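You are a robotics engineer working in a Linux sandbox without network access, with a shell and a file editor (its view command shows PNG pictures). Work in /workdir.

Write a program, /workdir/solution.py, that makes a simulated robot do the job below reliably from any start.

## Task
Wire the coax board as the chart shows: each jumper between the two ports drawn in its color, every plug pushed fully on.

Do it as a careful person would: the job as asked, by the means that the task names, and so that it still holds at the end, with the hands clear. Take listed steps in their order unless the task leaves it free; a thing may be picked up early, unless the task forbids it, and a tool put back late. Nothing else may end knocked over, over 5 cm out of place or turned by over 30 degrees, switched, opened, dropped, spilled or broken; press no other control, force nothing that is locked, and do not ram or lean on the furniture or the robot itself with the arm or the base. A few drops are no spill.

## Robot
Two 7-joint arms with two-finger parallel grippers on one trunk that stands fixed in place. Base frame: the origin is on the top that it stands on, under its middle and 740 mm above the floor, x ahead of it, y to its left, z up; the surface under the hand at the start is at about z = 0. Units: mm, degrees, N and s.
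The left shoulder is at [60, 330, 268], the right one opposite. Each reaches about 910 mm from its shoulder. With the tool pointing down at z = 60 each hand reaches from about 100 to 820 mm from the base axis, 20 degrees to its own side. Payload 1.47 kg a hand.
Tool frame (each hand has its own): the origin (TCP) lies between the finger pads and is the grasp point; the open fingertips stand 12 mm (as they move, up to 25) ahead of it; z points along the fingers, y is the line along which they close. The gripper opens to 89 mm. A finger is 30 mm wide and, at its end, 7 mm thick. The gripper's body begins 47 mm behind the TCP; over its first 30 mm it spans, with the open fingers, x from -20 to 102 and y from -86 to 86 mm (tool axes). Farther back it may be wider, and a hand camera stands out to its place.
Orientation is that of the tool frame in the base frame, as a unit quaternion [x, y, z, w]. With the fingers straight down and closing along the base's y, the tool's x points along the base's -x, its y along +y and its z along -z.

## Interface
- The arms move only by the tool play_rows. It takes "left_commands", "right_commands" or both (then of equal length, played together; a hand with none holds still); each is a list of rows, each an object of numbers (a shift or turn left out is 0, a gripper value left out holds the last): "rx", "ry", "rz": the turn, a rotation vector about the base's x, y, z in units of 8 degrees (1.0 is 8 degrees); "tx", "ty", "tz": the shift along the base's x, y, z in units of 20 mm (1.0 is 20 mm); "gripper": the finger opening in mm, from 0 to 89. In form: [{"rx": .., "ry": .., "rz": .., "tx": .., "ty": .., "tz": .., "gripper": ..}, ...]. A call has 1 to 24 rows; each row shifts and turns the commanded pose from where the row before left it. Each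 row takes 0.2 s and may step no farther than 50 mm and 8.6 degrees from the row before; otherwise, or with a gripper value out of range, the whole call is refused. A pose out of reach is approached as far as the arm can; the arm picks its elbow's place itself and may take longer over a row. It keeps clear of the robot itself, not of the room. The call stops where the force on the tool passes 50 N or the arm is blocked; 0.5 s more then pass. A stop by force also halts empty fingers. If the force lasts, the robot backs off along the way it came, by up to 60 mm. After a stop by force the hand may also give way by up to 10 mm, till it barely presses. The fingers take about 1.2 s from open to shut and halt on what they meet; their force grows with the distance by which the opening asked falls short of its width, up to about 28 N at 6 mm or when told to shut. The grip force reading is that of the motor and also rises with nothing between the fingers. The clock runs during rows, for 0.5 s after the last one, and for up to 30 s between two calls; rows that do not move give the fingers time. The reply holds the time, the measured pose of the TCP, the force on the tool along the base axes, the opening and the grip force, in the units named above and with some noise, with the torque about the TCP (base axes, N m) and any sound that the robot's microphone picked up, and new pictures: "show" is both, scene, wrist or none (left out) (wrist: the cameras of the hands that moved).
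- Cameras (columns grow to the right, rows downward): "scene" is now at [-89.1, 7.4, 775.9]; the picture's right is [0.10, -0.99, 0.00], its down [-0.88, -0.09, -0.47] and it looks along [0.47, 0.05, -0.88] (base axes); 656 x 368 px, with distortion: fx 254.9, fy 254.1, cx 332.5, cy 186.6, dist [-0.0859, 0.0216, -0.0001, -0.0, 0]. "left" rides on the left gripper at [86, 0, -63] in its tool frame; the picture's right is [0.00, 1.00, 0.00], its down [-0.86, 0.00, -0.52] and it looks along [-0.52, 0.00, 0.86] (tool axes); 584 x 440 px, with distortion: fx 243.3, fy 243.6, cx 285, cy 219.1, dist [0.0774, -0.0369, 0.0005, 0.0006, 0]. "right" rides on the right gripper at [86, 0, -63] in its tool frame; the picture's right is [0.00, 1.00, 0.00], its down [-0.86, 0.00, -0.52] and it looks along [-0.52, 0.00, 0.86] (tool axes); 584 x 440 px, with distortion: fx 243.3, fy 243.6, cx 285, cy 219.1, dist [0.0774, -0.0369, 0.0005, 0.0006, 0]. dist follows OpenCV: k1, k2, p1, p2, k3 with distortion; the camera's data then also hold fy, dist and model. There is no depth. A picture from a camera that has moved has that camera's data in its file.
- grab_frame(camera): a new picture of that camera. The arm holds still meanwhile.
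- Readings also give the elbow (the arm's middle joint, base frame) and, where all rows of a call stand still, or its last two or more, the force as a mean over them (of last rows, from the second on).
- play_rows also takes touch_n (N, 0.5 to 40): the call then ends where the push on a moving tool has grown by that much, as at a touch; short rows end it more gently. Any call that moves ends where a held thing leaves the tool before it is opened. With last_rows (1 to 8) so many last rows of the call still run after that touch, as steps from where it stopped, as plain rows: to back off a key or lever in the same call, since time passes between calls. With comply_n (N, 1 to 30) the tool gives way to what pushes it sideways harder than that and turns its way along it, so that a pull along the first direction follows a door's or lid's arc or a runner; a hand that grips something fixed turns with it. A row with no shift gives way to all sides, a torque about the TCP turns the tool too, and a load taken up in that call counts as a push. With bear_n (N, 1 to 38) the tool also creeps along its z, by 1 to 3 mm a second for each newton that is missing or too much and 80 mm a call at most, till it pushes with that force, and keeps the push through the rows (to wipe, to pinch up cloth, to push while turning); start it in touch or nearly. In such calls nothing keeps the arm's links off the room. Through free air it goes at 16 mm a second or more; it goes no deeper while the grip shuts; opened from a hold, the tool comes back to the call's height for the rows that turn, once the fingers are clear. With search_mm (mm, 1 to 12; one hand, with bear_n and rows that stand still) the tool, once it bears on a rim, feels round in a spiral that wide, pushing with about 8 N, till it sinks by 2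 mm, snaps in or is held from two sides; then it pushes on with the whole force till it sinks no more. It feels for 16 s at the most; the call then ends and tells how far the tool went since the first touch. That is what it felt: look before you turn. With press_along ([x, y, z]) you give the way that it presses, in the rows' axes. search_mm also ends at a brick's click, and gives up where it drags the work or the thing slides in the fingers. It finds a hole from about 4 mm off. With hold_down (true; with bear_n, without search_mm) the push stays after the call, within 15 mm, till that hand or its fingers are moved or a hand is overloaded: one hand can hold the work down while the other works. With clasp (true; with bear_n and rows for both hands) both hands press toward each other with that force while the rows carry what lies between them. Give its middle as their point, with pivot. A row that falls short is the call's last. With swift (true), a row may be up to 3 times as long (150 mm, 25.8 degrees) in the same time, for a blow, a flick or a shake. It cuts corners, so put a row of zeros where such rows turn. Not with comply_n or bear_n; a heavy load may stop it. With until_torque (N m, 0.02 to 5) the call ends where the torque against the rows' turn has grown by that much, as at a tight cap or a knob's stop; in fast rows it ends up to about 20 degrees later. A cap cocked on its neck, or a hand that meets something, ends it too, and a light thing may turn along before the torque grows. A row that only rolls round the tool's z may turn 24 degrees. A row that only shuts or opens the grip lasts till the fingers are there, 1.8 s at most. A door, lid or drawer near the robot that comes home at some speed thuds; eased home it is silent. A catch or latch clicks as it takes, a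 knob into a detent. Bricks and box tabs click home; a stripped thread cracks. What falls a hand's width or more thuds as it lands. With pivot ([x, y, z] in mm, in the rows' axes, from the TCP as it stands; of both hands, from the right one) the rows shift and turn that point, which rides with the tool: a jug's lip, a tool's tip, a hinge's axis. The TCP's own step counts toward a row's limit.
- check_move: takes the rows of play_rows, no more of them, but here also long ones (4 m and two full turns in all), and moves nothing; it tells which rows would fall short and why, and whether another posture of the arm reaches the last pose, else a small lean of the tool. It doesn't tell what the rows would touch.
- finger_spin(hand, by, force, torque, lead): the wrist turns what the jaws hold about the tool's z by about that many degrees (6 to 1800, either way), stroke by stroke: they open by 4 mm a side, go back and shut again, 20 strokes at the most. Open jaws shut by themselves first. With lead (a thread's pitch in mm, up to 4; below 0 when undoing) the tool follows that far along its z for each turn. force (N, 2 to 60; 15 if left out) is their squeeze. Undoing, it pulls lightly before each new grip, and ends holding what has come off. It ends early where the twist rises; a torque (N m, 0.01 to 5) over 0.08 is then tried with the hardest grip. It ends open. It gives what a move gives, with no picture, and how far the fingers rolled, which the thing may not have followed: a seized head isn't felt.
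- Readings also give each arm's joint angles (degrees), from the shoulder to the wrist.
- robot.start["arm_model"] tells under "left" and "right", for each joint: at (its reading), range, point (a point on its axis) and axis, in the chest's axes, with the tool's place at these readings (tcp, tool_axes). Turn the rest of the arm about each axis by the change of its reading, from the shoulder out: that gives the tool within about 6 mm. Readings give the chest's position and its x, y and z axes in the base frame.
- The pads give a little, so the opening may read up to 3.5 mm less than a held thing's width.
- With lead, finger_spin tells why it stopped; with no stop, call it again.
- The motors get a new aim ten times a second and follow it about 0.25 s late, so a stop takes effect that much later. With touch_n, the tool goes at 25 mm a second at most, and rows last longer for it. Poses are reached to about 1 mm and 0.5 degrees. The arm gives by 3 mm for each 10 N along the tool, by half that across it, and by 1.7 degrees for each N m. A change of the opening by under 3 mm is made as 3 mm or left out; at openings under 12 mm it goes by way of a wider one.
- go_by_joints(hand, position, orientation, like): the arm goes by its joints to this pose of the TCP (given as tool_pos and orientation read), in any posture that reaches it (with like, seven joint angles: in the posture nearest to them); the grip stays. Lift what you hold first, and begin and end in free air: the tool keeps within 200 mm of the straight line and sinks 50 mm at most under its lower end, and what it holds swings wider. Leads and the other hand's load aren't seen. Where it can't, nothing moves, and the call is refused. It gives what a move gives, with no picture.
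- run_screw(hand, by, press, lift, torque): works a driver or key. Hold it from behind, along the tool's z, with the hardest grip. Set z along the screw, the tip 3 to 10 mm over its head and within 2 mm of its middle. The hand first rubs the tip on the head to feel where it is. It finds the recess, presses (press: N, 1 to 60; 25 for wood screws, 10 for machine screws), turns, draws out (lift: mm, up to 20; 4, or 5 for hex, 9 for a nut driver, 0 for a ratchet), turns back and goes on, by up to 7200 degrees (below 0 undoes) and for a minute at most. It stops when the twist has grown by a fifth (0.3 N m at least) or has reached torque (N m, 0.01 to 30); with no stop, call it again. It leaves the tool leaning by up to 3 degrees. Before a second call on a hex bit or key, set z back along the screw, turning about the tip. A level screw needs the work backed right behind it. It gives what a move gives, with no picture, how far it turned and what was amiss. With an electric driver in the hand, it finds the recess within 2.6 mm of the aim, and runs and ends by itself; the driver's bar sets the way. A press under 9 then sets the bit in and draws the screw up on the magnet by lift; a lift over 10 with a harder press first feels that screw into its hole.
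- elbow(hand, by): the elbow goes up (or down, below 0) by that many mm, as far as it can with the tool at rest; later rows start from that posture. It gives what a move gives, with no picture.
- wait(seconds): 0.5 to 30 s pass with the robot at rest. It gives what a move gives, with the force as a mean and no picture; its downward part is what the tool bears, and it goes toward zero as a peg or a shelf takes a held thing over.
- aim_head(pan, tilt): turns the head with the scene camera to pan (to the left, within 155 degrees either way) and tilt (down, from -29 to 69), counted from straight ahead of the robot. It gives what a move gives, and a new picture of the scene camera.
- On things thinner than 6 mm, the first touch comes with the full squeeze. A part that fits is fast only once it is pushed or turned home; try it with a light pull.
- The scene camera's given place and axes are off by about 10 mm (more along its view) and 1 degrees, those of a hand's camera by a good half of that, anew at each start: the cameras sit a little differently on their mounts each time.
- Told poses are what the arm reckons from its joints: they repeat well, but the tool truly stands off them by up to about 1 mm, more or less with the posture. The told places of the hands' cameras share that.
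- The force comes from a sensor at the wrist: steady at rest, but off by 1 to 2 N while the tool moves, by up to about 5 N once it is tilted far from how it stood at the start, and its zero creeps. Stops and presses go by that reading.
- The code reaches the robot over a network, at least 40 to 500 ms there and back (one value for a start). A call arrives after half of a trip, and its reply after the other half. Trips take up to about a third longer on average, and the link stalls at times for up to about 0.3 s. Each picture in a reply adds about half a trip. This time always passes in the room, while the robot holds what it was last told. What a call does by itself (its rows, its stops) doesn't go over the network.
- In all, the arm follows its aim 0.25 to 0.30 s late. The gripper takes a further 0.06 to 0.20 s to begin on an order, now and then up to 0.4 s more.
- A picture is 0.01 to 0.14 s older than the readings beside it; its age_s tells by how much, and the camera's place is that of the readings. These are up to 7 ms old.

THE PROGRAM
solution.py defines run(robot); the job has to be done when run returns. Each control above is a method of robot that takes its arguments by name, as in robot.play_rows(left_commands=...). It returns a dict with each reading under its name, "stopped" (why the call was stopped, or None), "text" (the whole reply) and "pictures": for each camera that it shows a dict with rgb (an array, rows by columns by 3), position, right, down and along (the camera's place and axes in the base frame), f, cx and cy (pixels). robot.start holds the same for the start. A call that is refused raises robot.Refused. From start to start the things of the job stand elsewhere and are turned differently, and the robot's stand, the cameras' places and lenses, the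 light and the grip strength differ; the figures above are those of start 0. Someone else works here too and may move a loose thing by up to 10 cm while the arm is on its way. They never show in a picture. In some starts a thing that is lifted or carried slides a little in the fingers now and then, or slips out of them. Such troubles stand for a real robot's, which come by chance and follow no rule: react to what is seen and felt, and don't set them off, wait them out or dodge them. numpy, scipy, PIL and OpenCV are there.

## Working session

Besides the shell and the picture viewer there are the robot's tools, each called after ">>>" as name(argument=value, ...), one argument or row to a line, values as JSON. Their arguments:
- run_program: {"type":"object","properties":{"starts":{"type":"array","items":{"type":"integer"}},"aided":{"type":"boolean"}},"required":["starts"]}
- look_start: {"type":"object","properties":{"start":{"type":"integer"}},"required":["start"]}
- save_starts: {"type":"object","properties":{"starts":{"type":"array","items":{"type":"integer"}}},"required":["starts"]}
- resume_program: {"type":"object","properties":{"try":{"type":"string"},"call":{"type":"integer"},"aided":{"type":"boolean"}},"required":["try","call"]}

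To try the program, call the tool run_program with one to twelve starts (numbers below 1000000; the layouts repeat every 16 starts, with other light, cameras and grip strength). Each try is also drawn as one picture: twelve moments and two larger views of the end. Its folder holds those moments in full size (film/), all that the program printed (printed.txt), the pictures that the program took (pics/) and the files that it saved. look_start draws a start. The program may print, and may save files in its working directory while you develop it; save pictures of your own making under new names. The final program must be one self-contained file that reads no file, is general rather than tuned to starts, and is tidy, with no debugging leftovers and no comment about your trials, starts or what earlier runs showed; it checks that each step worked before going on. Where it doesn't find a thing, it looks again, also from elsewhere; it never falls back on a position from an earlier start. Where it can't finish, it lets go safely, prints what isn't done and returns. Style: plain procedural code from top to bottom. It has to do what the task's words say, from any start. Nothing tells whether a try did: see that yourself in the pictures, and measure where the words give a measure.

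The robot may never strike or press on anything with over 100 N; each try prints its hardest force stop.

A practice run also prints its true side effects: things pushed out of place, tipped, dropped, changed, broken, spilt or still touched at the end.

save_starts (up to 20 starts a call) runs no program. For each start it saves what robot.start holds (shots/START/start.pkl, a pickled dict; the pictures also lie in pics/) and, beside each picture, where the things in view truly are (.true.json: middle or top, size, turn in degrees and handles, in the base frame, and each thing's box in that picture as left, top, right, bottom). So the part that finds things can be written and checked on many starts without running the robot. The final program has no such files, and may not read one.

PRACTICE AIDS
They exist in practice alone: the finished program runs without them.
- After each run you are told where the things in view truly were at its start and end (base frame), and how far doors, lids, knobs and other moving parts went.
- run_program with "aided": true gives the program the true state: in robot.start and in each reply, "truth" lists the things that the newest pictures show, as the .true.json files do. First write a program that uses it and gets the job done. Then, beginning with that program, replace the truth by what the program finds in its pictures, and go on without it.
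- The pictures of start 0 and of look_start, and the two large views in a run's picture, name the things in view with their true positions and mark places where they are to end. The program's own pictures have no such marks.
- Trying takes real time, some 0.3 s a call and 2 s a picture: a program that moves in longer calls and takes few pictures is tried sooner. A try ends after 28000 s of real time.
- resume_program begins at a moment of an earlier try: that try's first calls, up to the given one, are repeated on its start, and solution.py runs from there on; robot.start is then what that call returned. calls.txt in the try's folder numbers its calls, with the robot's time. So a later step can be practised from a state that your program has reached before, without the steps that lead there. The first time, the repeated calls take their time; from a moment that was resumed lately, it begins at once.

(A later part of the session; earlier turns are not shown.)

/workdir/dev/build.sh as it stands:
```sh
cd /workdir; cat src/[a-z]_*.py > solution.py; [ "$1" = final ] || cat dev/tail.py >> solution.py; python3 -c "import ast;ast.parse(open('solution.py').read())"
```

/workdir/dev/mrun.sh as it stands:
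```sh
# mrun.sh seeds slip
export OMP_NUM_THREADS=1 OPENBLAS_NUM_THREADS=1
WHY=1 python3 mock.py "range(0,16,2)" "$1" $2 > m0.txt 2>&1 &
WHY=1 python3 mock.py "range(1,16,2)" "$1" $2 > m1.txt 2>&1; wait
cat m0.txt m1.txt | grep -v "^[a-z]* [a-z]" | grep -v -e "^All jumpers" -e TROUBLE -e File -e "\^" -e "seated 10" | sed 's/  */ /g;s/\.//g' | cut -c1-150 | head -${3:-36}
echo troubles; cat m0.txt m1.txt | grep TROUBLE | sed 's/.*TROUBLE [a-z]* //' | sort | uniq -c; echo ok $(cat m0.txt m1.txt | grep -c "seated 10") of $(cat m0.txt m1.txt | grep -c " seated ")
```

```bash
cd /workdir/dev && time sh mrun.sh "[1]" 0.01 20
```

```text
WHY the hands are in each other's way ['wire', 'carry_to_ports']
 left [236 -8 275 80 38 0] [ 50 -37 -0 152 41 46 106]
 right [ 236 -176 275 -80 38 -0] [ 22 -61 -13 161 27 78 90]
 left n 38 ok 20 miss 6 limit hits [ 0 0 0 9 0 11 12] 0 0 15 [250 -2 275 76 35 0] [ 49 -33 -3 148 37 51 102]
 right n 35 ok 18 miss 6 limit hits [ 0 0 0 1 0 10 10] 0 0 15 [ 249 -157 275 -79 35 -0] [ 25 -55 -10 158 28 74 90]
 left gaps n 84 best 80 step 30 / 31 ball 2
 right gaps n 77 best 80 step 30 / 31 ball 3
 miss left [10] [314 -94 72 64 34 24] [316 -50 364 80 8 0] [-27 -26 64 104 30 85 113] ['go_on', 'wire', 'let_hang']
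 CABLE
WHY there is no clear way for the arm ['wire', 'level_hands']
 left [287 -75 74 86 45 -13] [ 54 8 6 142 144 18 10]
 right [ 301 -163 359 -80 25 0] [ 7 -42 5 134 28 87 89]
 left n 10 ok 0 miss 7 limit hits [ 0 0 0 0 1 10 0] 1 1 8 [287 -75 124 86 45 -13] [ 54 -1 9 143 131 12 27]
 left n 200 ok 0 miss 89 limit hits [ 1 0 0 0 49 200 26] 0 1 11 [287 -75 124 86 45 -13] [ 54 -1 9 143 131 12 27]
troubles
      6 jumper the arm was stopped: slipped ['go_on', 'wire', 'carry_to_ports', 'travel']
      1 jumper the arm was stopped: slipped ['go_on', 'wire', 'let_hang', 'travel']
      2 jumper the arm was stopped: slipped ['go_on', 'wire', 'level_hands', 'travel']
      2 jumper the hands are in each other's way ['go_on', 'wire', 'carry_to_ports', 'plan', 'plan']
      2 jumper there is no clear way for the arm ['go_on', 'wire', 'level_hands', 'plan', 'plan']
ok 16 of 16
real	3m32.175s
user	6m25.107s
sys	0m25.252s
```

```bash
cd /workdir && sh dev/build.sh && rm -rf /tmp/src_025 && cp -r src /tmp/src_025
```

```text
(no output)
```

>>> run_program(
  starts=[96,112,81,82,83,84,87,88,90,93,94,86],
)

```text
start 96: the program ran to its end; ended at 1141 s after 396 calls; force stops 0; side effects: none; picture: runs/025_start96/film.png
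truly, at the start (base frame, mm): orange coax jumper middle [111.0, -65.0, 3.0]; orange coax plug middle [119.0, 41.0, 7.0], turned 60.0 degrees; orange coax plug middle [165.0, 27.0, 7.0], turned 13.0 degrees; white coax jumper middle [653.0, 476.0, 3.0]; white coax plug middle [585.0, 394.0, 7.0], turned -17.0 degrees; white coax plug middle [628.0, 373.0, 7.0], turned 148.0 degrees; red coax jumper middle [399.0, 529.0, 3.0]; red coax plug middle [343.0, 438.0, 7.0], turned 1.0 degrees; red coax plug middle [389.0, 423.0, 7.0], turned 155.0 degrees; blue coax jumper middle [166.0, -159.0, 3.0]; blue coax plug middle [169.0, -52.0, 7.0], turned 29.0 degrees; blue coax plug middle [215.0, -64.0, 7.0], turned -4.0 degrees; green coax jumper middle [779.0, 264.0, 3.0]; green coax plug middle [691.0, 205.0, 7.0], turned -34.0 degrees; green coax plug middle [726.0, 172.0, 7.0], turned 132.0 degrees; wiring chart middle [565.0, -26.0, 133.0], turned -131.0 degrees
truly, at the end (base frame, mm): orange coax jumper middle [550.0, 304.0, 120.0]; orange coax plug middle [545.0, 220.0, 60.0], turned 20.0 degrees; orange coax plug middle [463.0, 319.0, 60.0], turned -37.0 degrees; white coax jumper middle [329.0, 255.0, 81.0]; white coax plug middle [338.0, 194.0, 60.0], turned -96.0 degrees; white coax plug middle [399.0, 255.0, 60.0], turned 157.0 degrees; red coax jumper middle [321.0, 133.0, 82.0]; red coax plug middle [307.0, 163.0, 61.0], turned -111.0 degrees; red coax plug middle [370.0, 45.0, 59.0], turned -161.0 degrees; blue coax jumper middle [374.0, 98.0, 131.0]; blue coax plug middle [469.0, 144.0, 59.0], turned 29.0 degrees; blue coax plug middle [276.0, 131.0, 59.0], turned -89.0 degrees; green coax jumper middle [321.0, 53.0, 131.0]; green coax plug middle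 [403.0, 78.0, 59.0], turned 49.0 degrees; green coax plug middle [245.0, 100.0, 59.0], turned -124.0 degrees; wiring chart middle [565.0, -26.0, 133.0], turned -131.0 degrees
red jumper: the hands are in each other's way
All jumpers are wired as the chart shows.

start 112: the program ran to its end; ended at 1062 s after 395 calls; force stops 0; side effects: none; picture: runs/025_start112/film.png
truly, at the start (base frame, mm): orange coax jumper middle [111.0, -65.0, 3.0]; orange coax plug middle [119.0, 41.0, 7.0], turned 60.0 degrees; orange coax plug middle [165.0, 27.0, 7.0], turned 13.0 degrees; white coax jumper middle [653.0, 476.0, 3.0]; white coax plug middle [585.0, 394.0, 7.0], turned -17.0 degrees; white coax plug middle [628.0, 373.0, 7.0], turned 148.0 degrees; red coax jumper middle [399.0, 529.0, 3.0]; red coax plug middle [343.0, 438.0, 7.0], turned 1.0 degrees; red coax plug middle [389.0, 423.0, 7.0], turned 155.0 degrees; blue coax jumper middle [166.0, -159.0, 3.0]; blue coax plug middle [169.0, -52.0, 7.0], turned 29.0 degrees; blue coax plug middle [215.0, -64.0, 7.0], turned -4.0 degrees; green coax jumper middle [779.0, 264.0, 3.0]; green coax plug middle [691.0, 205.0, 7.0], turned -34.0 degrees; wiring chart middle [565.0, -26.0, 133.0], turned -131.0 degrees
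truly, at the end (base frame, mm): orange coax jumper middle [550.0, 305.0, 119.0]; orange coax plug middle [545.0, 220.0, 59.0], turned 26.0 degrees; orange coax plug middle [463.0, 319.0, 59.0], turned -36.0 degrees; white coax jumper middle [328.0, 250.0, 83.0]; white coax plug middle [338.0, 194.0, 59.0], turned -35.0 degrees; white coax plug middle [400.0, 255.0, 60.0], turned -173.0 degrees; red coax jumper middle [382.0, 134.0, 67.0]; red coax plug middle [306.0, 163.0, 60.0], turned 110.0 degrees; red coax plug middle [370.0, 45.0, 60.0], turned -143.0 degrees; blue coax jumper middle [375.0, 105.0, 136.0]; blue coax plug middle [469.0, 144.0, 59.0], turned 12.0 degrees; blue coax plug middle [275.0, 131.0, 59.0], turned -90.0 degrees; green coax jumper middle [329.0, 41.0, 120.0]; green coax plug middle [403.0, 78.0, 60.0], turned 92.0 degrees; green coax plug middle [245.0, 100.0, 60.0], turned -137.0 degrees; wiring chart middle [565.0, -26.0, 133.0], turned -131.0 degrees
All jumpers are wired as the chart shows.

start 81: the program ran to its end; ended at 1170 s after 410 calls; force stops 0; side effects: none; picture: runs/025_start81/film.png
truly, at the start (base frame, mm): orange coax jumper middle [138.0, -124.0, 3.0]; orange coax plug middle [135.0, -18.0, 7.0], turned 65.0 degrees; orange coax plug middle [182.0, -27.0, 7.0], turned 18.0 degrees; white coax jumper middle [370.0, 595.0, 3.0]; white coax plug middle [298.0, 516.0, 7.0], turned -20.0 degrees; white coax plug middle [340.0, 493.0, 7.0], turned 145.0 degrees; red coax jumper middle [185.0, 658.0, 3.0]; red coax plug middle [222.0, 558.0, 7.0], turned 53.0 degrees; red coax plug middle [262.0, 584.0, 7.0], turned -153.0 degrees; blue coax jumper middle [323.0, -101.0, 3.0]; blue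 coax plug middle [347.0, 3.0, 7.0], turned 17.0 degrees; blue coax plug middle [390.0, -18.0, 7.0], turned -15.0 degrees; green coax jumper middle [537.0, 581.0, 3.0]; green coax plug middle [469.0, 499.0, 7.0], turned -17.0 degrees; green coax plug middle [512.0, 478.0, 7.0], turned 148.0 degrees; wiring chart middle [587.0, 195.0, 133.0], turned -94.0 degrees
truly, at the end (base frame, mm): orange coax jumper middle [304.0, 361.0, 75.0]; orange coax plug middle [252.0, 403.0, 60.0], turned -74.0 degrees; orange coax plug middle [380.0, 390.0, 60.0], turned 35.0 degrees; white coax jumper middle [191.0, 266.0, 100.0]; white coax plug middle [252.0, 226.0, 59.0], turned -47.0 degrees; white coax plug middle [252.0, 313.0, 60.0], turned 113.0 degrees; red coax jumper middle [331.0, 210.0, 91.0]; red coax plug middle [380.0, 143.0, 59.0], turned 92.0 degrees; red coax plug middle [252.0, 182.0, 60.0], turned -103.0 degrees; blue coax jumper middle [277.0, 238.0, 105.0]; blue coax plug middle [380.0, 284.0, 59.0], turned -80.0 degrees; blue coax plug middle [252.0, 138.0, 59.0], turned 96.0 degrees; green coax jumper middle [338.0, 123.0, 148.0]; green coax plug middle [380.0, 189.0, 60.0], turned 98.0 degrees; green coax plug middle [253.0, 93.0, 60.0], turned -106.0 degrees
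All jumpers are wired as the chart shows.

start 82: the program ran to its end; ended at 1336 s after 455 calls; force stops 0; side effects: none; picture: runs/025_start82/film.png
truly, at the start (base frame, mm): orange coax jumper middle [225.0, -132.0, 3.0]; orange coax plug middle [202.0, -28.0, 7.0], turned 76.0 degrees; orange coax plug middle [250.0, -29.0, 7.0], turned 30.0 degrees; white coax jumper middle [360.0, 607.0, 3.0]; white coax plug middle [314.0, 511.0, 7.0], turned -3.0 degrees; white coax plug middle [361.0, 501.0, 7.0], turned 162.0 degrees; red coax jumper middle [75.0, 568.0, 3.0]; blue coax jumper middle [335.0, -151.0, 3.0]; blue coax plug middle [341.0, -44.0, 7.0], turned 27.0 degrees; blue coax plug middle [387.0, -58.0, 7.0], turned -6.0 degrees; green coax jumper middle [438.0, 644.0, 3.0]; green coax plug middle [414.0, 540.0, 7.0], turned 10.0 degrees; green coax plug middle [462.0, 540.0, 7.0], turned 175.0 degrees; wiring chart middle [567.0, 141.0, 133.0], turned -103.0 degrees
truly, at the end (base frame, mm): orange coax jumper middle [324.0, 365.0, 147.0]; orange coax plug middle [380.0, 390.0, 59.0], turned 72.0 degrees; orange coax plug middle [252.0, 403.0, 59.0], turned -46.0 degrees; white coax jumper middle [196.0, 267.0, 88.0]; white coax plug middle [252.0, 226.0, 60.0], turned -74.0 degrees; white coax plug middle [252.0, 313.0, 60.0], turned 145.0 degrees; red coax jumper middle [321.0, 136.0, 153.0]; red coax plug middle [379.0, 142.0, 60.0], turned 121.0 degrees; red coax plug middle [252.0, 181.0, 60.0], turned -167.0 degrees; blue coax jumper middle [280.0, 240.0, 103.0]; blue coax plug middle [380.0, 284.0, 59.0], turned -114.0 degrees; blue coax plug middle [252.0, 138.0, 59.0], turned 30.0 degrees; green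 coax jumper middle [330.0, 134.0, 150.0]; green coax plug middle [380.0, 190.0, 59.0], turned 83.0 degrees; green coax plug middle [252.0, 94.0, 60.0], turned -94.0 degrees
orange jumper: the plug does not go on LINE
All jumpers are wired as the chart shows.

start 83: the program ran to its end; ended at 1255 s after 415 calls; force stops 0; side effects: none; picture: runs/025_start83/film.png
truly, at the start (base frame, mm): orange coax jumper middle [228.0, -152.0, 5.0]; orange coax plug middle [190.0, -53.0, 7.0], turned 8.0 degrees; orange coax plug middle [237.0, -46.0, 8.0], turned -5.0 degrees; white coax jumper middle [294.0, 646.0, 5.0]; white coax plug middle [325.0, 545.0, 7.0], turned -149.0 degrees; white coax plug middle [366.0, 569.0, 7.0], turned -148.0 degrees; red coax jumper middle [196.0, 629.0, 3.0]; blue coax jumper middle [273.0, -97.0, 3.0]; blue coax plug middle [292.0, 7.0, 7.0], turned -20.0 degrees; blue coax plug middle [337.0, -10.0, 7.0], turned -20.0 degrees; green coax jumper middle [351.0, 581.0, 3.0]; green coax plug middle [371.0, 476.0, 7.0], turned 51.0 degrees; green coax plug middle [415.0, 496.0, 7.0], turned -166.0 degrees; wiring chart middle [592.0, 351.0, 133.0], turned -92.0 degrees
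truly, at the end (base frame, mm): orange coax jumper middle [301.0, 354.0, 77.0]; orange coax plug middle [252.0, 402.0, 60.0], turned -79.0 degrees; orange coax plug middle [380.0, 390.0, 59.0], turned 63.0 degrees; white coax jumper middle [255.0, 288.0, 157.0]; white coax plug middle [252.0, 313.0, 59.0], turned 128.0 degrees; white coax plug middle [252.0, 226.0, 59.0], turned -113.0 degrees; red coax jumper middle [315.0, 205.0, 74.0]; red coax plug middle [252.0, 182.0, 59.0], turned -85.0 degrees; red coax plug middle [380.0, 143.0, 60.0], turned 118.0 degrees; blue coax jumper middle [358.0, 188.0, 110.0]; blue coax plug middle [253.0, 138.0, 59.0], turned 76.0 degrees; blue coax plug middle [381.0, 283.0, 60.0], turned -85.0 degrees; green coax jumper middle [281.0, 183.0, 113.0]; green coax plug middle [380.0, 190.0, 60.0], turned -105.0 degrees; green coax plug middle [252.0, 94.0, 60.0], turned 135.0 degrees
All jumpers are wired as the chart shows.

start 84: the program ran to its end; ended at 1099 s after 405 calls; force stops 0; side effects: none; picture: runs/025_start84/film.png
truly, at the start (base frame, mm): orange coax jumper middle [96.0, -56.0, 3.0]; orange coax plug middle [123.0, 47.0, 7.0], turned 49.0 degrees; orange coax plug middle [165.0, 25.0, 7.0], turned 3.0 degrees; white coax jumper middle [330.0, 655.0, 3.0]; white coax plug middle [283.0, 560.0, 7.0], turned -4.0 degrees; white coax plug middle [329.0, 549.0, 7.0], turned 162.0 degrees; red coax jumper middle [98.0, 559.0, 3.0]; red coax plug middle [127.0, 456.0, 7.0], turned 48.0 degrees; red coax plug middle [169.0, 479.0, 7.0], turned -158.0 degrees; blue coax jumper middle [237.0, -132.0, 3.0]; blue coax plug middle [221.0, -27.0, 7.0], turned 39.0 degrees; blue coax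 plug middle [269.0, -30.0, 7.0], turned 7.0 degrees; green coax jumper middle [474.0, 581.0, 3.0]; green coax plug middle [458.0, 476.0, 7.0], turned 153.0 degrees; wiring chart middle [605.0, 340.0, 133.0], turned -93.0 degrees
truly, at the end (base frame, mm): orange coax jumper middle [330.0, 449.0, 104.0]; orange coax plug middle [380.0, 390.0, 59.0], turned 74.0 degrees; orange coax plug middle [252.0, 403.0, 60.0], turned -57.0 degrees; white coax jumper middle [194.0, 268.0, 94.0]; white coax plug middle [252.0, 226.0, 59.0], turned -62.0 degrees; white coax plug middle [252.0, 313.0, 60.0], turned 129.0 degrees; red coax jumper middle [313.0, 206.0, 83.0]; red coax plug middle [252.0, 182.0, 59.0], turned -70.0 degrees; red coax plug middle [380.0, 143.0, 60.0], turned 98.0 degrees; blue coax jumper middle [278.0, 241.0, 104.0]; blue coax plug middle [380.0, 284.0, 61.0], turned -119.0 degrees; blue coax plug middle [252.0, 138.0, 60.0], turned 44.0 degrees; green coax jumper middle [337.0, 123.0, 147.0]; green coax plug middle [380.0, 190.0, 59.0], turned 87.0 degrees; green coax plug middle [253.0, 93.0, 59.0], turned -102.0 degrees
All jumpers are wired as the chart shows.

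start 87: the program ran to its end; ended at 1094 s after 404 calls; force stops 0; side effects: none; picture: runs/025_start87/film.png
truly, at the start (base frame, mm): orange coax jumper middle [139.0, -68.0, 3.0]; orange coax plug middle [105.0, 35.0, 7.0], turned 21.0 degrees; orange coax plug middle [150.0, 34.0, 7.0], turned 172.0 degrees; white coax jumper middle [367.0, 596.0, 3.0]; white coax plug middle [302.0, 511.0, 7.0], turned -15.0 degrees; white coax plug middle [346.0, 492.0, 7.0], turned 150.0 degrees; red coax jumper middle [149.0, 584.0, 3.0]; red coax plug middle [186.0, 484.0, 7.0], turned -179.0 degrees; blue coax jumper middle [236.0, -91.0, 3.0]; blue coax plug middle [220.0, 10.0, 7.0], turned -2.0 degrees; blue coax plug middle [263.0, 16.0, 7.0], turned 11.0 degrees; green coax jumper middle [544.0, 588.0, 3.0]; green coax plug middle [466.0, 516.0, 7.0], turned -24.0 degrees; green coax plug middle [506.0, 489.0, 7.0], turned 141.0 degrees; wiring chart middle [579.0, 195.0, 133.0], turned -85.0 degrees
truly, at the end (base frame, mm): orange coax jumper middle [330.0, 449.0, 106.0]; orange coax plug middle [380.0, 390.0, 59.0], turned 74.0 degrees; orange coax plug middle [252.0, 403.0, 59.0], turned -55.0 degrees; white coax jumper middle [193.0, 266.0, 94.0]; white coax plug middle [252.0, 226.0, 59.0], turned -80.0 degrees; white coax plug middle [252.0, 312.0, 60.0], turned 128.0 degrees; red coax jumper middle [314.0, 196.0, 72.0]; red coax plug middle [252.0, 182.0, 59.0], turned -84.0 degrees; red coax plug middle [380.0, 143.0, 59.0], turned 126.0 degrees; blue coax jumper middle [275.0, 244.0, 107.0]; blue coax plug middle [380.0, 284.0, 60.0], turned -154.0 degrees; blue coax plug middle [252.0, 138.0, 60.0], turned 96.0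 degrees; green coax jumper middle [331.0, 135.0, 150.0]; green coax plug middle [380.0, 190.0, 59.0], turned 100.0 degrees; green coax plug middle [252.0, 93.0, 59.0], turned -100.0 degrees
All jumpers are wired as the chart shows.

start 88: the program ran to its end; ended at 1224 s after 442 calls; force stops 0; side effects: none; picture: runs/025_start88/film.png
truly, at the start (base frame, mm): orange coax jumper middle [102.0, -98.0, 3.0]; orange coax plug middle [107.0, 8.0, 7.0], turned 61.0 degrees; orange coax plug middle [153.0, -5.0, 7.0], turned 14.0 degrees; white coax jumper middle [292.0, 581.0, 3.0]; white coax plug middle [286.0, 474.0, 7.0], turned 19.0 degrees; white coax plug middle [333.0, 482.0, 7.0], turned -176.0 degrees; red coax jumper middle [92.0, 503.0, 3.0]; red coax plug middle [119.0, 400.0, 7.0], turned 47.0 degrees; red coax plug middle [162.0, 422.0, 7.0], turned -159.0 degrees; blue coax jumper middle [439.0, -71.0, 3.0]; blue coax plug middle [363.0, 3.0, 7.0], turned 76.0 degrees; blue coax plug middle [403.0, 30.0, 7.0], turned 44.0 degrees; green coax jumper middle [380.0, 658.0, 3.0]; green coax plug middle [364.0, 553.0, 7.0], turned 14.0 degrees; green coax plug middle [412.0, 556.0, 7.0], turned 179.0 degrees; wiring chart middle [614.0, 245.0, 133.0], turned -86.0 degrees
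truly, at the end (base frame, mm): orange coax jumper middle [305.0, 359.0, 74.0]; orange coax plug middle [252.0, 403.0, 59.0], turned -73.0 degrees; orange coax plug middle [380.0, 390.0, 59.0], turned 36.0 degrees; white coax jumper middle [198.0, 269.0, 84.0]; white coax plug middle [252.0, 226.0, 60.0], turned -91.0 degrees; white coax plug middle [252.0, 313.0, 60.0], turned 151.0 degrees; red coax jumper middle [313.0, 200.0, 67.0]; red coax plug middle [252.0, 182.0, 59.0], turned -59.0 degrees; red coax plug middle [380.0, 143.0, 59.0], turned 82.0 degrees; blue coax jumper middle [281.0, 242.0, 105.0]; blue coax plug middle [380.0, 284.0, 59.0], turned -99.0 degrees; blue coax plug middle [252.0, 138.0, 59.0], turned 59.0 degrees; green coax jumper middle [281.0, 176.0, 82.0]; green coax plug middle [252.0, 95.0, 60.0], turned -74.0 degrees; green coax plug middle [380.0, 190.0, 60.0], turned 152.0 degrees
All jumpers are wired as the chart shows.

start 90: the program ran to its end; ended at 1259 s after 460 calls; force stops 0; side effects: none; picture: runs/025_start90/film.png
truly, at the start (base frame, mm): orange coax jumper middle [188.0, -10.0, 3.0]; orange coax plug middle [158.0, 92.0, 7.0], turned 80.0 degrees; orange coax plug middle [206.0, 95.0, 7.0], turned 33.0 degrees; white coax jumper middle [351.0, 587.0, 5.0]; white coax plug middle [348.0, 481.0, 7.0], turned 9.0 degrees; white coax plug middle [389.0, 489.0, 7.0], turned 11.0 degrees; red coax jumper middle [294.0, 578.0, 3.0]; red coax plug middle [226.0, 502.0, 7.0], turned 150.0 degrees; red coax plug middle [263.0, 472.0, 7.0], turned 150.0 degrees; blue coax jumper middle [336.0, -117.0, 3.0]; blue coax plug middle [333.0, -10.0, 7.0], turned 31.0 degrees; blue coax plug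 middle [380.0, -20.0, 7.0], turned -1.0 degrees; green coax jumper middle [502.0, 574.0, 3.0]; green coax plug middle [482.0, 470.0, 7.0], turned 165.0 degrees; green coax plug middle [530.0, 470.0, 7.0], turned 176.0 degrees; wiring chart middle [634.0, 127.0, 133.0], turned -79.0 degrees
truly, at the end (base frame, mm): orange coax jumper middle [355.0, 348.0, 107.0]; orange coax plug middle [430.0, 390.0, 60.0], turned 87.0 degrees; white coax jumper middle [266.0, 270.0, 65.0]; white coax plug middle [302.0, 226.0, 59.0], turned -136.0 degrees; white coax plug middle [302.0, 313.0, 60.0], turned 175.0 degrees; red coax jumper middle [368.0, 117.0, 115.0]; red coax plug middle [430.0, 143.0, 61.0], turned 122.0 degrees; red coax plug middle [302.0, 182.0, 59.0], turned -108.0 degrees; blue coax jumper middle [382.0, 190.0, 146.0]; blue coax plug middle [302.0, 138.0, 59.0], turned -13.0 degrees; blue coax plug middle [430.0, 284.0, 59.0], turned -76.0 degrees; green coax jumper middle [329.0, 156.0, 79.0]; green coax plug middle [302.0, 92.0, 61.0], turned -85.0 degrees; green coax plug middle [430.0, 190.0, 59.0], turned 133.0 degrees
blue jumper: the right hand fell short
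blue jumper: the right hand fell short
All jumpers are wired as the chart shows.

start 93: the program ran to its end; ended at 1118 s after 406 calls; force stops 0; side effects: none; picture: runs/025_start93/film.png
truly, at the start (base frame, mm): orange coax jumper middle [212.0, -40.0, 3.0]; orange coax plug middle [146.0, 43.0, 7.0], turned 102.0 degrees; orange coax plug middle [189.0, 64.0, 7.0], turned 56.0 degrees; white coax jumper middle [351.0, 589.0, 3.0]; white coax plug middle [332.0, 485.0, 7.0], turned 12.0 degrees; white coax plug middle [380.0, 487.0, 7.0], turned 178.0 degrees; red coax jumper middle [223.0, 655.0, 3.0]; red coax plug middle [223.0, 548.0, 7.0], turned 32.0 degrees; red coax plug middle [270.0, 559.0, 7.0], turned -174.0 degrees; blue coax jumper middle [434.0, -144.0, 3.0]; blue coax plug middle [373.0, -57.0, 7.0], turned 65.0 degrees; blue coax plug middle [417.0, -39.0, 7.0], turned 33.0 degrees; green coax jumper middle [445.0, 589.0, 3.0]; green coax plug middle [416.0, 487.0, 7.0], turned 7.0 degrees; green coax plug middle [463.0, 485.0, 7.0], turned 172.0 degrees; wiring chart middle [655.0, 304.0, 133.0], turned -89.0 degrees
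truly, at the end (base frame, mm): orange coax jumper middle [383.0, 449.0, 77.0]; orange coax plug middle [430.0, 391.0, 60.0], turned 59.0 degrees; orange coax plug middle [302.0, 403.0, 59.0], turned -68.0 degrees; white coax jumper middle [258.0, 271.0, 72.0]; white coax plug middle [302.0, 226.0, 59.0], turned -125.0 degrees; white coax plug middle [302.0, 313.0, 60.0], turned 168.0 degrees; red coax jumper middle [361.0, 198.0, 72.0]; red coax plug middle [302.0, 182.0, 59.0], turned -90.0 degrees; red coax plug middle [430.0, 143.0, 60.0], turned 126.0 degrees; blue coax jumper middle [328.0, 240.0, 100.0]; blue coax plug middle [430.0, 284.0, 59.0], turned -122.0 degrees; blue coax plug middle [302.0, 138.0, 60.0], turned 56.0 degrees; green coax jumper middle [400.0, 106.0, 97.0]; green coax plug middle [430.0, 190.0, 59.0], turned 93.0 degrees; green coax plug middle [302.0, 94.0, 60.0], turned -101.0 degrees
All jumpers are wired as the chart shows.

start 94: the program ran to its end; ended at 1208 s after 413 calls; force stops 0; side effects: none; picture: runs/025_start94/film.png
truly, at the start (base frame, mm): orange coax jumper middle [119.0, -43.0, 3.0]; orange coax plug middle [78.0, 55.0, 7.0], turned 86.0 degrees; orange coax plug middle [125.0, 63.0, 7.0], turned 40.0 degrees; white coax jumper middle [314.0, 601.0, 4.0]; white coax plug middle [283.0, 498.0, 7.0], turned 176.0 degrees; white coax plug middle [331.0, 496.0, 7.0], turned 175.0 degrees; red coax jumper middle [70.0, 605.0, 3.0]; red coax plug middle [97.0, 502.0, 7.0], turned 47.0 degrees; red coax plug middle [139.0, 524.0, 7.0], turned -159.0 degrees; blue coax jumper middle [468.0, -93.0, 3.0]; blue coax plug middle [397.0, -12.0, 7.0], turned 72.0 degrees; blue coax plug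 middle [439.0, 11.0, 7.0], turned 39.0 degrees; green coax jumper middle [352.0, 678.0, 3.0]; green coax plug middle [322.0, 576.0, 7.0], turned 5.0 degrees; green coax plug middle [370.0, 573.0, 7.0], turned 171.0 degrees; wiring chart middle [573.0, 381.0, 133.0], turned -91.0 degrees
truly, at the end (base frame, mm): orange coax jumper middle [333.0, 454.0, 102.0]; orange coax plug middle [380.0, 390.0, 59.0], turned 68.0 degrees; orange coax plug middle [252.0, 404.0, 59.0], turned -35.0 degrees; white coax jumper middle [286.0, 283.0, 149.0]; white coax plug middle [252.0, 314.0, 59.0], turned 133.0 degrees; white coax plug middle [252.0, 226.0, 59.0], turned -82.0 degrees; red coax jumper middle [311.0, 189.0, 69.0]; red coax plug middle [252.0, 182.0, 60.0], turned -84.0 degrees; red coax plug middle [379.0, 143.0, 59.0], turned 135.0 degrees; blue coax jumper middle [335.0, 205.0, 91.0]; blue coax plug middle [252.0, 138.0, 59.0], turned 80.0 degrees; blue coax plug middle [380.0, 285.0, 60.0], turned -86.0 degrees; green coax jumper middle [348.0, 110.0, 121.0]; green coax plug middle [380.0, 190.0, 59.0], turned 74.0 degrees; green coax plug middle [252.0, 94.0, 60.0], turned -88.0 degrees
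All jumpers are wired as the chart shows.

start 86: the program ran to its end; ended at 1181 s after 436 calls; force stops 0; side effects: none; picture: runs/025_start86/film.png
truly, at the start (base frame, mm): orange coax jumper middle [93.0, -100.0, 3.0]; orange coax plug middle [102.0, 6.0, 7.0], turned 59.0 degrees; orange coax plug middle [148.0, -9.0, 7.0], turned 12.0 degrees; white coax jumper middle [341.0, 630.0, 4.0]; white coax plug middle [336.0, 522.0, 8.0], turned -91.0 degrees; white coax plug middle [354.0, 532.0, 7.0], turned 130.0 degrees; red coax jumper middle [317.0, 632.0, 6.0]; red coax plug middle [220.0, 588.0, 7.0], turned -48.0 degrees; red coax plug middle [265.0, 532.0, 7.0], turned -39.0 degrees; blue coax jumper middle [279.0, -79.0, 3.0]; blue coax plug middle [206.0, -1.0, 7.0], turned 73.0 degrees; blue coax plug middle [248.0, 23.0, 7.0], turned 41.0 degrees; green coax jumper middle [546.0, 587.0, 3.0]; green coax plug middle [506.0, 488.0, 7.0], turned 0.0 degrees; green coax plug middle [553.0, 481.0, 7.0], turned 166.0 degrees; wiring chart middle [603.0, 228.0, 133.0], turned -93.0 degrees
truly, at the end (base frame, mm): orange coax jumper middle [330.0, 448.0, 103.0]; orange coax plug middle [380.0, 390.0, 59.0], turned 76.0 degrees; orange coax plug middle [252.0, 403.0, 59.0], turned -60.0 degrees; white coax jumper middle [191.0, 268.0, 104.0]; white coax plug middle [252.0, 226.0, 61.0], turned -68.0 degrees; white coax plug middle [252.0, 313.0, 60.0], turned 113.0 degrees; red coax jumper middle [308.0, 204.0, 86.0]; red coax plug middle [380.0, 143.0, 60.0], turned -55.0 degrees; red coax plug middle [252.0, 182.0, 59.0], turned 80.0 degrees; blue coax jumper middle [349.0, 179.0, 82.0]; blue coax plug middle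 [252.0, 138.0, 60.0], turned 105.0 degrees; blue coax plug middle [380.0, 283.0, 60.0], turned -105.0 degrees; green coax jumper middle [339.0, 121.0, 147.0]; green coax plug middle [380.0, 190.0, 59.0], turned 90.0 degrees; green coax plug middle [253.0, 93.0, 60.0], turned -105.0 degrees
blue jumper: the hanging plug could not be taken
All jumpers are wired as the chart shows.
```

```bash
cd /workdir; wc -l src/*.py; cat src/i_push.py; cat dev/notes.sh; cat dev/build.sh
```

```text
   97 src/a_head.py
  400 src/b_motion.py
  204 src/c_see.py
  177 src/d_plug.py
   98 src/f_survey.py
  138 src/g_pick.py
  187 src/h_hand.py
  214 src/i_push.py
   73 src/z_run.py
 1588 total
# ---------------------------------------------------------------- pushing the plugs on

def port_pose(hand, port, yaw, mouth_z, lean=0):
    """The pose in which a hand has its plug upright over a port, with the mouth at that height."""
    held = bot.held[hand]
    mouth, axis = (held.mouth, held.axis) if held else (HOLD_MOUTH, HOLD_AXIS)
    tilt = np.degrees(np.arctan2(-axis[0], -axis[2]))
    return pose_with(mouth, on_board([*PORTS[port, :2], mouth_z], bot.boards[hand]), (yaw, tilt - lean, 0))


def descents(hand, ports):
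    """The ways down to these ports: each a port, the hand's turn from its own side, and three poses."""
    for port, turn in product(ports, range(-135, 136, 15)):
        yaw = own_side(hand) + turn
        over = port_pose(hand, port, yaw, 68)
        yield port, turn, [np.r_[over[:2] + 20 * toward(yaw)[:2], 275, over[3:]], over, port_pose(hand, port, yaw, SEATED_Z)]


def best_order():
    """The order of the jumpers that leaves the hands most room beside those that are wired before."""
    costs = {}
    for colour, ports in bot.wiring.items():
        options = {hand: [(.02 * abs(turn), ways_to(hand, poses[0])[2] + poses[1:]) for _, turn, poses in descents(hand, ports)]
                   for hand in HANDS}
        ways = open_ways(options, 26, either_way=True)
        others = [name for name in bot.wiring if name != colour]
        for before in (names for count in range(len(bot.wiring)) for names in combinations(others, count)):
            bot.plugged = {port: True for name in before for port in bot.wiring[name]}
            ends = [SimpleNamespace(q=w.q[:, -1:], paths=w.paths[:, -1:], cost=w.cost + snagging(w.paths[:, -3:], 26)
                                    + crowding(body_gaps(hand, w.q[:, -1], 26, True)[:, None], 99)) for hand, w in ways.items()]
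            with suppress(Trouble):
                costs[colour, frozenset(before)] = pair_up(*ends, 26)[0]
        bot.plugged = {}
    return min(permutations(bot.wiring),
               key=lambda order: sum(costs.get((colour, frozenset(order[:k])), 200) for k, colour in enumerate(order)))


def carry_to_ports(ports):
    """Both hands bring their plugs just over the two ports. Returns each hand's port."""
    choices = {hand: list(descents(hand, ports)) for hand in HANDS}
    options = {hand: [(.02 * abs(turn), [np.r_[(pose_of(hand) + poses[0])[:3] / 2, own_side(hand) + turn / 2, 25, 0], *poses])
                      for _, turn, poses in choices[hand]] for hand in HANDS}
    index, corners = plan(options, 26, free=(0, 1))
    note('ports', corners['left'][-1], corners['right'][-1])
    travel({hand: poses[:3] for hand, poses in corners.items()}, 32)
    travel({hand: poses[2:4] for hand, poses in corners.items()}, 20)
    return {hand: choices[hand][index[hand]][0] for hand in HANDS}


def mouth_of(hand, pose):
    return pose[:3] + axes_of(pose) @ bot.held[hand].mouth


def push_home(hand, upright, unloaded):
    """Pushes a plug that has found its port till it snaps home, and tells whether it did.

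    Under the load the arm gives sideways and leans, which would jam the plug: each step takes that out.
    """
    aim, mouth = pose_of(hand), bot.held[hand].mouth
    for _ in range(25):
        force, now = bot.now[hand + '_contact_force'] - unloaded, pose_of(hand)
        if force[2] > 36 or mouth_of(hand, now)[2] < SEATED_Z - 5:
            break
        last, aim = aim, pose_with(mouth, mouth_of(hand, aim) + np.r_[.25 * force[:2], -3], aim[3:] + .7 * wrap(upright - now[3:]))
        play({hand: rows_through(hand, [aim], last) + [{}] * 2})
        trace.append(f"{mouth_of(hand, pose_of(hand))[2]:.0f}:{length((bot.now[hand + '_contact_force'] - unloaded)[:2]):.0f}/{(bot.now[hand + '_contact_force'] - unloaded)[2]:.0f}")
        if heard('snap') or bot.now['stopped']:
            break
    snapped, now = heard('snap'), pose_of(hand)
    note('home', hand, snapped, ' '.join(trace)); trace.clear()
    if not bot.now['stopped']:
        now[3] = aim[3] + wrap(now[3] - aim[3])
        play({hand: rows_through(hand, np.linspace(aim, now, 4)[1:], aim)})
    return snapped


def push_on(hand, port):
    """Feels the held plug onto its port and pushes it home."""
    look(hand); tag('over')
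    yaw, held = pose_of(hand)[3], bot.held[hand]
    for search, lean in ((5, 1), (9, 3)):
        if not holds(hand):
            raise Trouble('the plug slipped from the hand')
        above = port_pose(hand, port, yaw, 54, lean)
        move(hand, np.r_[pose_of(hand)[:2], above[2], pose_of(hand)[3:]], above, speed=8)
        held.port, unloaded = port, np.array(bot.now[hand + '_contact_force'])
        play({hand: [{}] * 3}, bear_n=10, search_mm=search, press_along=[0, 0, -1])
        note('push', hand, search, mouth_of(hand, pose_of(hand)), pose_of(hand)[3:], bot.now[hand + '_width'], bot.now.get('heard'), bot.now[hand + '_contact_force'])
        entered = SEATED_Z < mouth_of(hand, pose_of(hand))[2] < 48.5
        if heard('snap') or entered and push_home(hand, above[3:] + [0, lean - 1, 0], unloaded):
            bot.plugged[port] = True
            return
        look(hand); tag('pushed')
    held.ready = False
    raise Trouble('the plug does not go on ' + PORT_NAMES[port])


def take_standing(port):
    """Takes a plug that stands on a port back into a free hand. Where none gets there, the other hand is freed."""
    choices = list(product(range(-135, 136, 15), (HOLD_TILT, 25, 12)))
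    snapped = bot.plugged.pop(port)
    for hand in sorted((hand for hand in HANDS if not bot.held[hand]), key=lambda hand: length(on_board(PORTS[port]) - bot.arms[hand].points[0])):
        plug, options = SimpleNamespace(mouth=on_board([*PORTS[port, :2], SEATED_Z + 1], bot.boards[hand]), axis=UP), []
        for turn, tilt in choices:
            grasp = pose_with(HOLD_MOUTH + 18 * HOLD_AXIS, plug.mouth + 18 * UP, (own_side(hand) + turn, tilt, 0))
            options.append((.05 * abs(turn) + .3 * (HOLD_TILT - tilt),
                            [shifted(backed(grasp, 40), 130 * UP), backed(grasp, 40), grasp, shifted(grasp, 120 * UP)]))
        with suppress(Trouble):
            choice = reach(hand, options, 28)
            move(hand, *options[choice][1][1:3], speed=12)
            grip(hand, 0)
            if holds(hand, 18):
                note_held(hand, plug, snapped and choices[choice][1] == HOLD_TILT)
                bot.held[hand].port = port
            return free_hands()
        free_hands()
    bot.plugged[port] = False
    for hand in HANDS:
        if bot.held[hand]:
            pull_off(hand)
            withdraw(hand)
    raise Trouble('the plug on ' + PORT_NAMES[port] + ' could not be taken')


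def pull_off(hand):
    """Draws a held plug up off its port, if it is on one."""
    held = bot.held[hand]
    if held.port is not None:
        move(hand, shifted(pose_of(hand), 30 * UP), speed=4)
        if not holds(hand):
            raise Trouble('the plug does not come off ' + PORT_NAMES[held.port])
        bot.plugged.pop(held.port, None)
        held.port = None


def is_wired(colour):
    return all(bot.plugged.get(port) for port in bot.wiring[colour])


def free_hands():
    """Takes the hands that have nothing in them out of the way."""
    empty = [hand for hand in HANDS if bot.held[hand] is None or not holds(hand)]
    for hand in empty:
        withdraw(hand)
    for hand in empty:
        park(hand)


def regroup(colour, spot):
    """After a mishap: takes a half-wired jumper off the board again, and brings the hands that hold it in order."""
    free_hands()
    for port in bot.wiring[colour]:
        if port in bot.plugged and not any(held and held.port == port for held in bot.held.values()):
            take_standing(port)
    for hand in HANDS:
        if bot.held[hand]:
            pull_off(hand)
    if all(bot.held.values()):
        try:
            level_hands(spot)
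        except Trouble:
            withdraw(min(HANDS, key=lambda hand: pose_of(hand)[2]))
            free_hands()


def wire(colour, spot):
    """Takes a jumper to its ports, going on from what the hands hold."""
    if not any(bot.held.values()):
        pick_up(colour)
    for hand in HANDS:
        if bot.held[hand] is None:
            carry_to_spot(OTHER[hand], spot)
            take_hanging(hand, colour)
    for hand in HANDS:
        if not bot.held[hand].ready:
            let_hang(hand, spot)
            take_hanging(hand, colour)
    level_hands(spot)
    if length(np.subtract(bot.now['left_contact_force'], bot.now['right_contact_force'])) > 10:
        bot.held['left'].ready = bot.held['right'].ready = False
        raise Trouble('the cable is caught and has tugged at the plugs')
    for hand, port in carry_to_ports(bot.wiring[colour]).items():
        push_on(hand, port)
    bot.held = dict.fromkeys(HANDS)
    free_hands()


def port_vote(view, like, port):
    """1 where a picture shows a plug of the right colour on a port, -1 where it shows the port bare, else 0."""
    top = on_board(PORTS[port], bot.boards['left'])
    if port_pixel(view, top, 2) is not None:
        return -1
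    boot = np.concatenate([grid(top + [-3, -3, rise], (3, 0, 0), (0, 3, 0), 3, 3) for rise in (8, 16)])
    return int(np.nan_to_num(sample(view, like, boot)).mean() > .55)


def check_plugs():
    """Looks at the board from as many sides as it takes, and forgets the plugs that are not on their ports."""
    free_hands()
    votes = dict.fromkeys(bot.plugged, 0)
    for middle, aside in product((90, -90, 0, 180, 45, -45), (90, -100)):
        if all(abs(vote) >= 2 for port, vote in votes.items() if PORTS[port, 1] * aside > 0):
            continue
        with suppress(Trouble):
            view = look_at('left', on_board([0, aside, 50]), (240, 270), range(middle - 40, middle + 41, 20), (-20, -5))
            tag('check')
            for colour, ports in bot.wiring.items():
                like = likeness(view, colour)
                for port in set(ports) & set(votes):
                    votes[port] += port_vote(view, like, port)
    note('votes', votes)
    bot.plugged, bot.popped = {port: home for port, home in bot.plugged.items() if votes[port] >= 0}, False


grep -v -e elbow -e "play_rows stopped.*it sank" /workdir/runs/$1/notes.txt | sed 's/np.float[0-9]*//g;s/array//g;s/  */ /g;s/\(\.[0-9]\)[0-9][0-9][0-9]*/\1/g' | cut -c1-${2:-190}
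cd /workdir; cat src/[a-z]_*.py > solution.py; [ "$1" = final ] || cat dev/tail.py >> solution.py; python3 -c "import ast;ast.parse(open('solution.py').read())"
```

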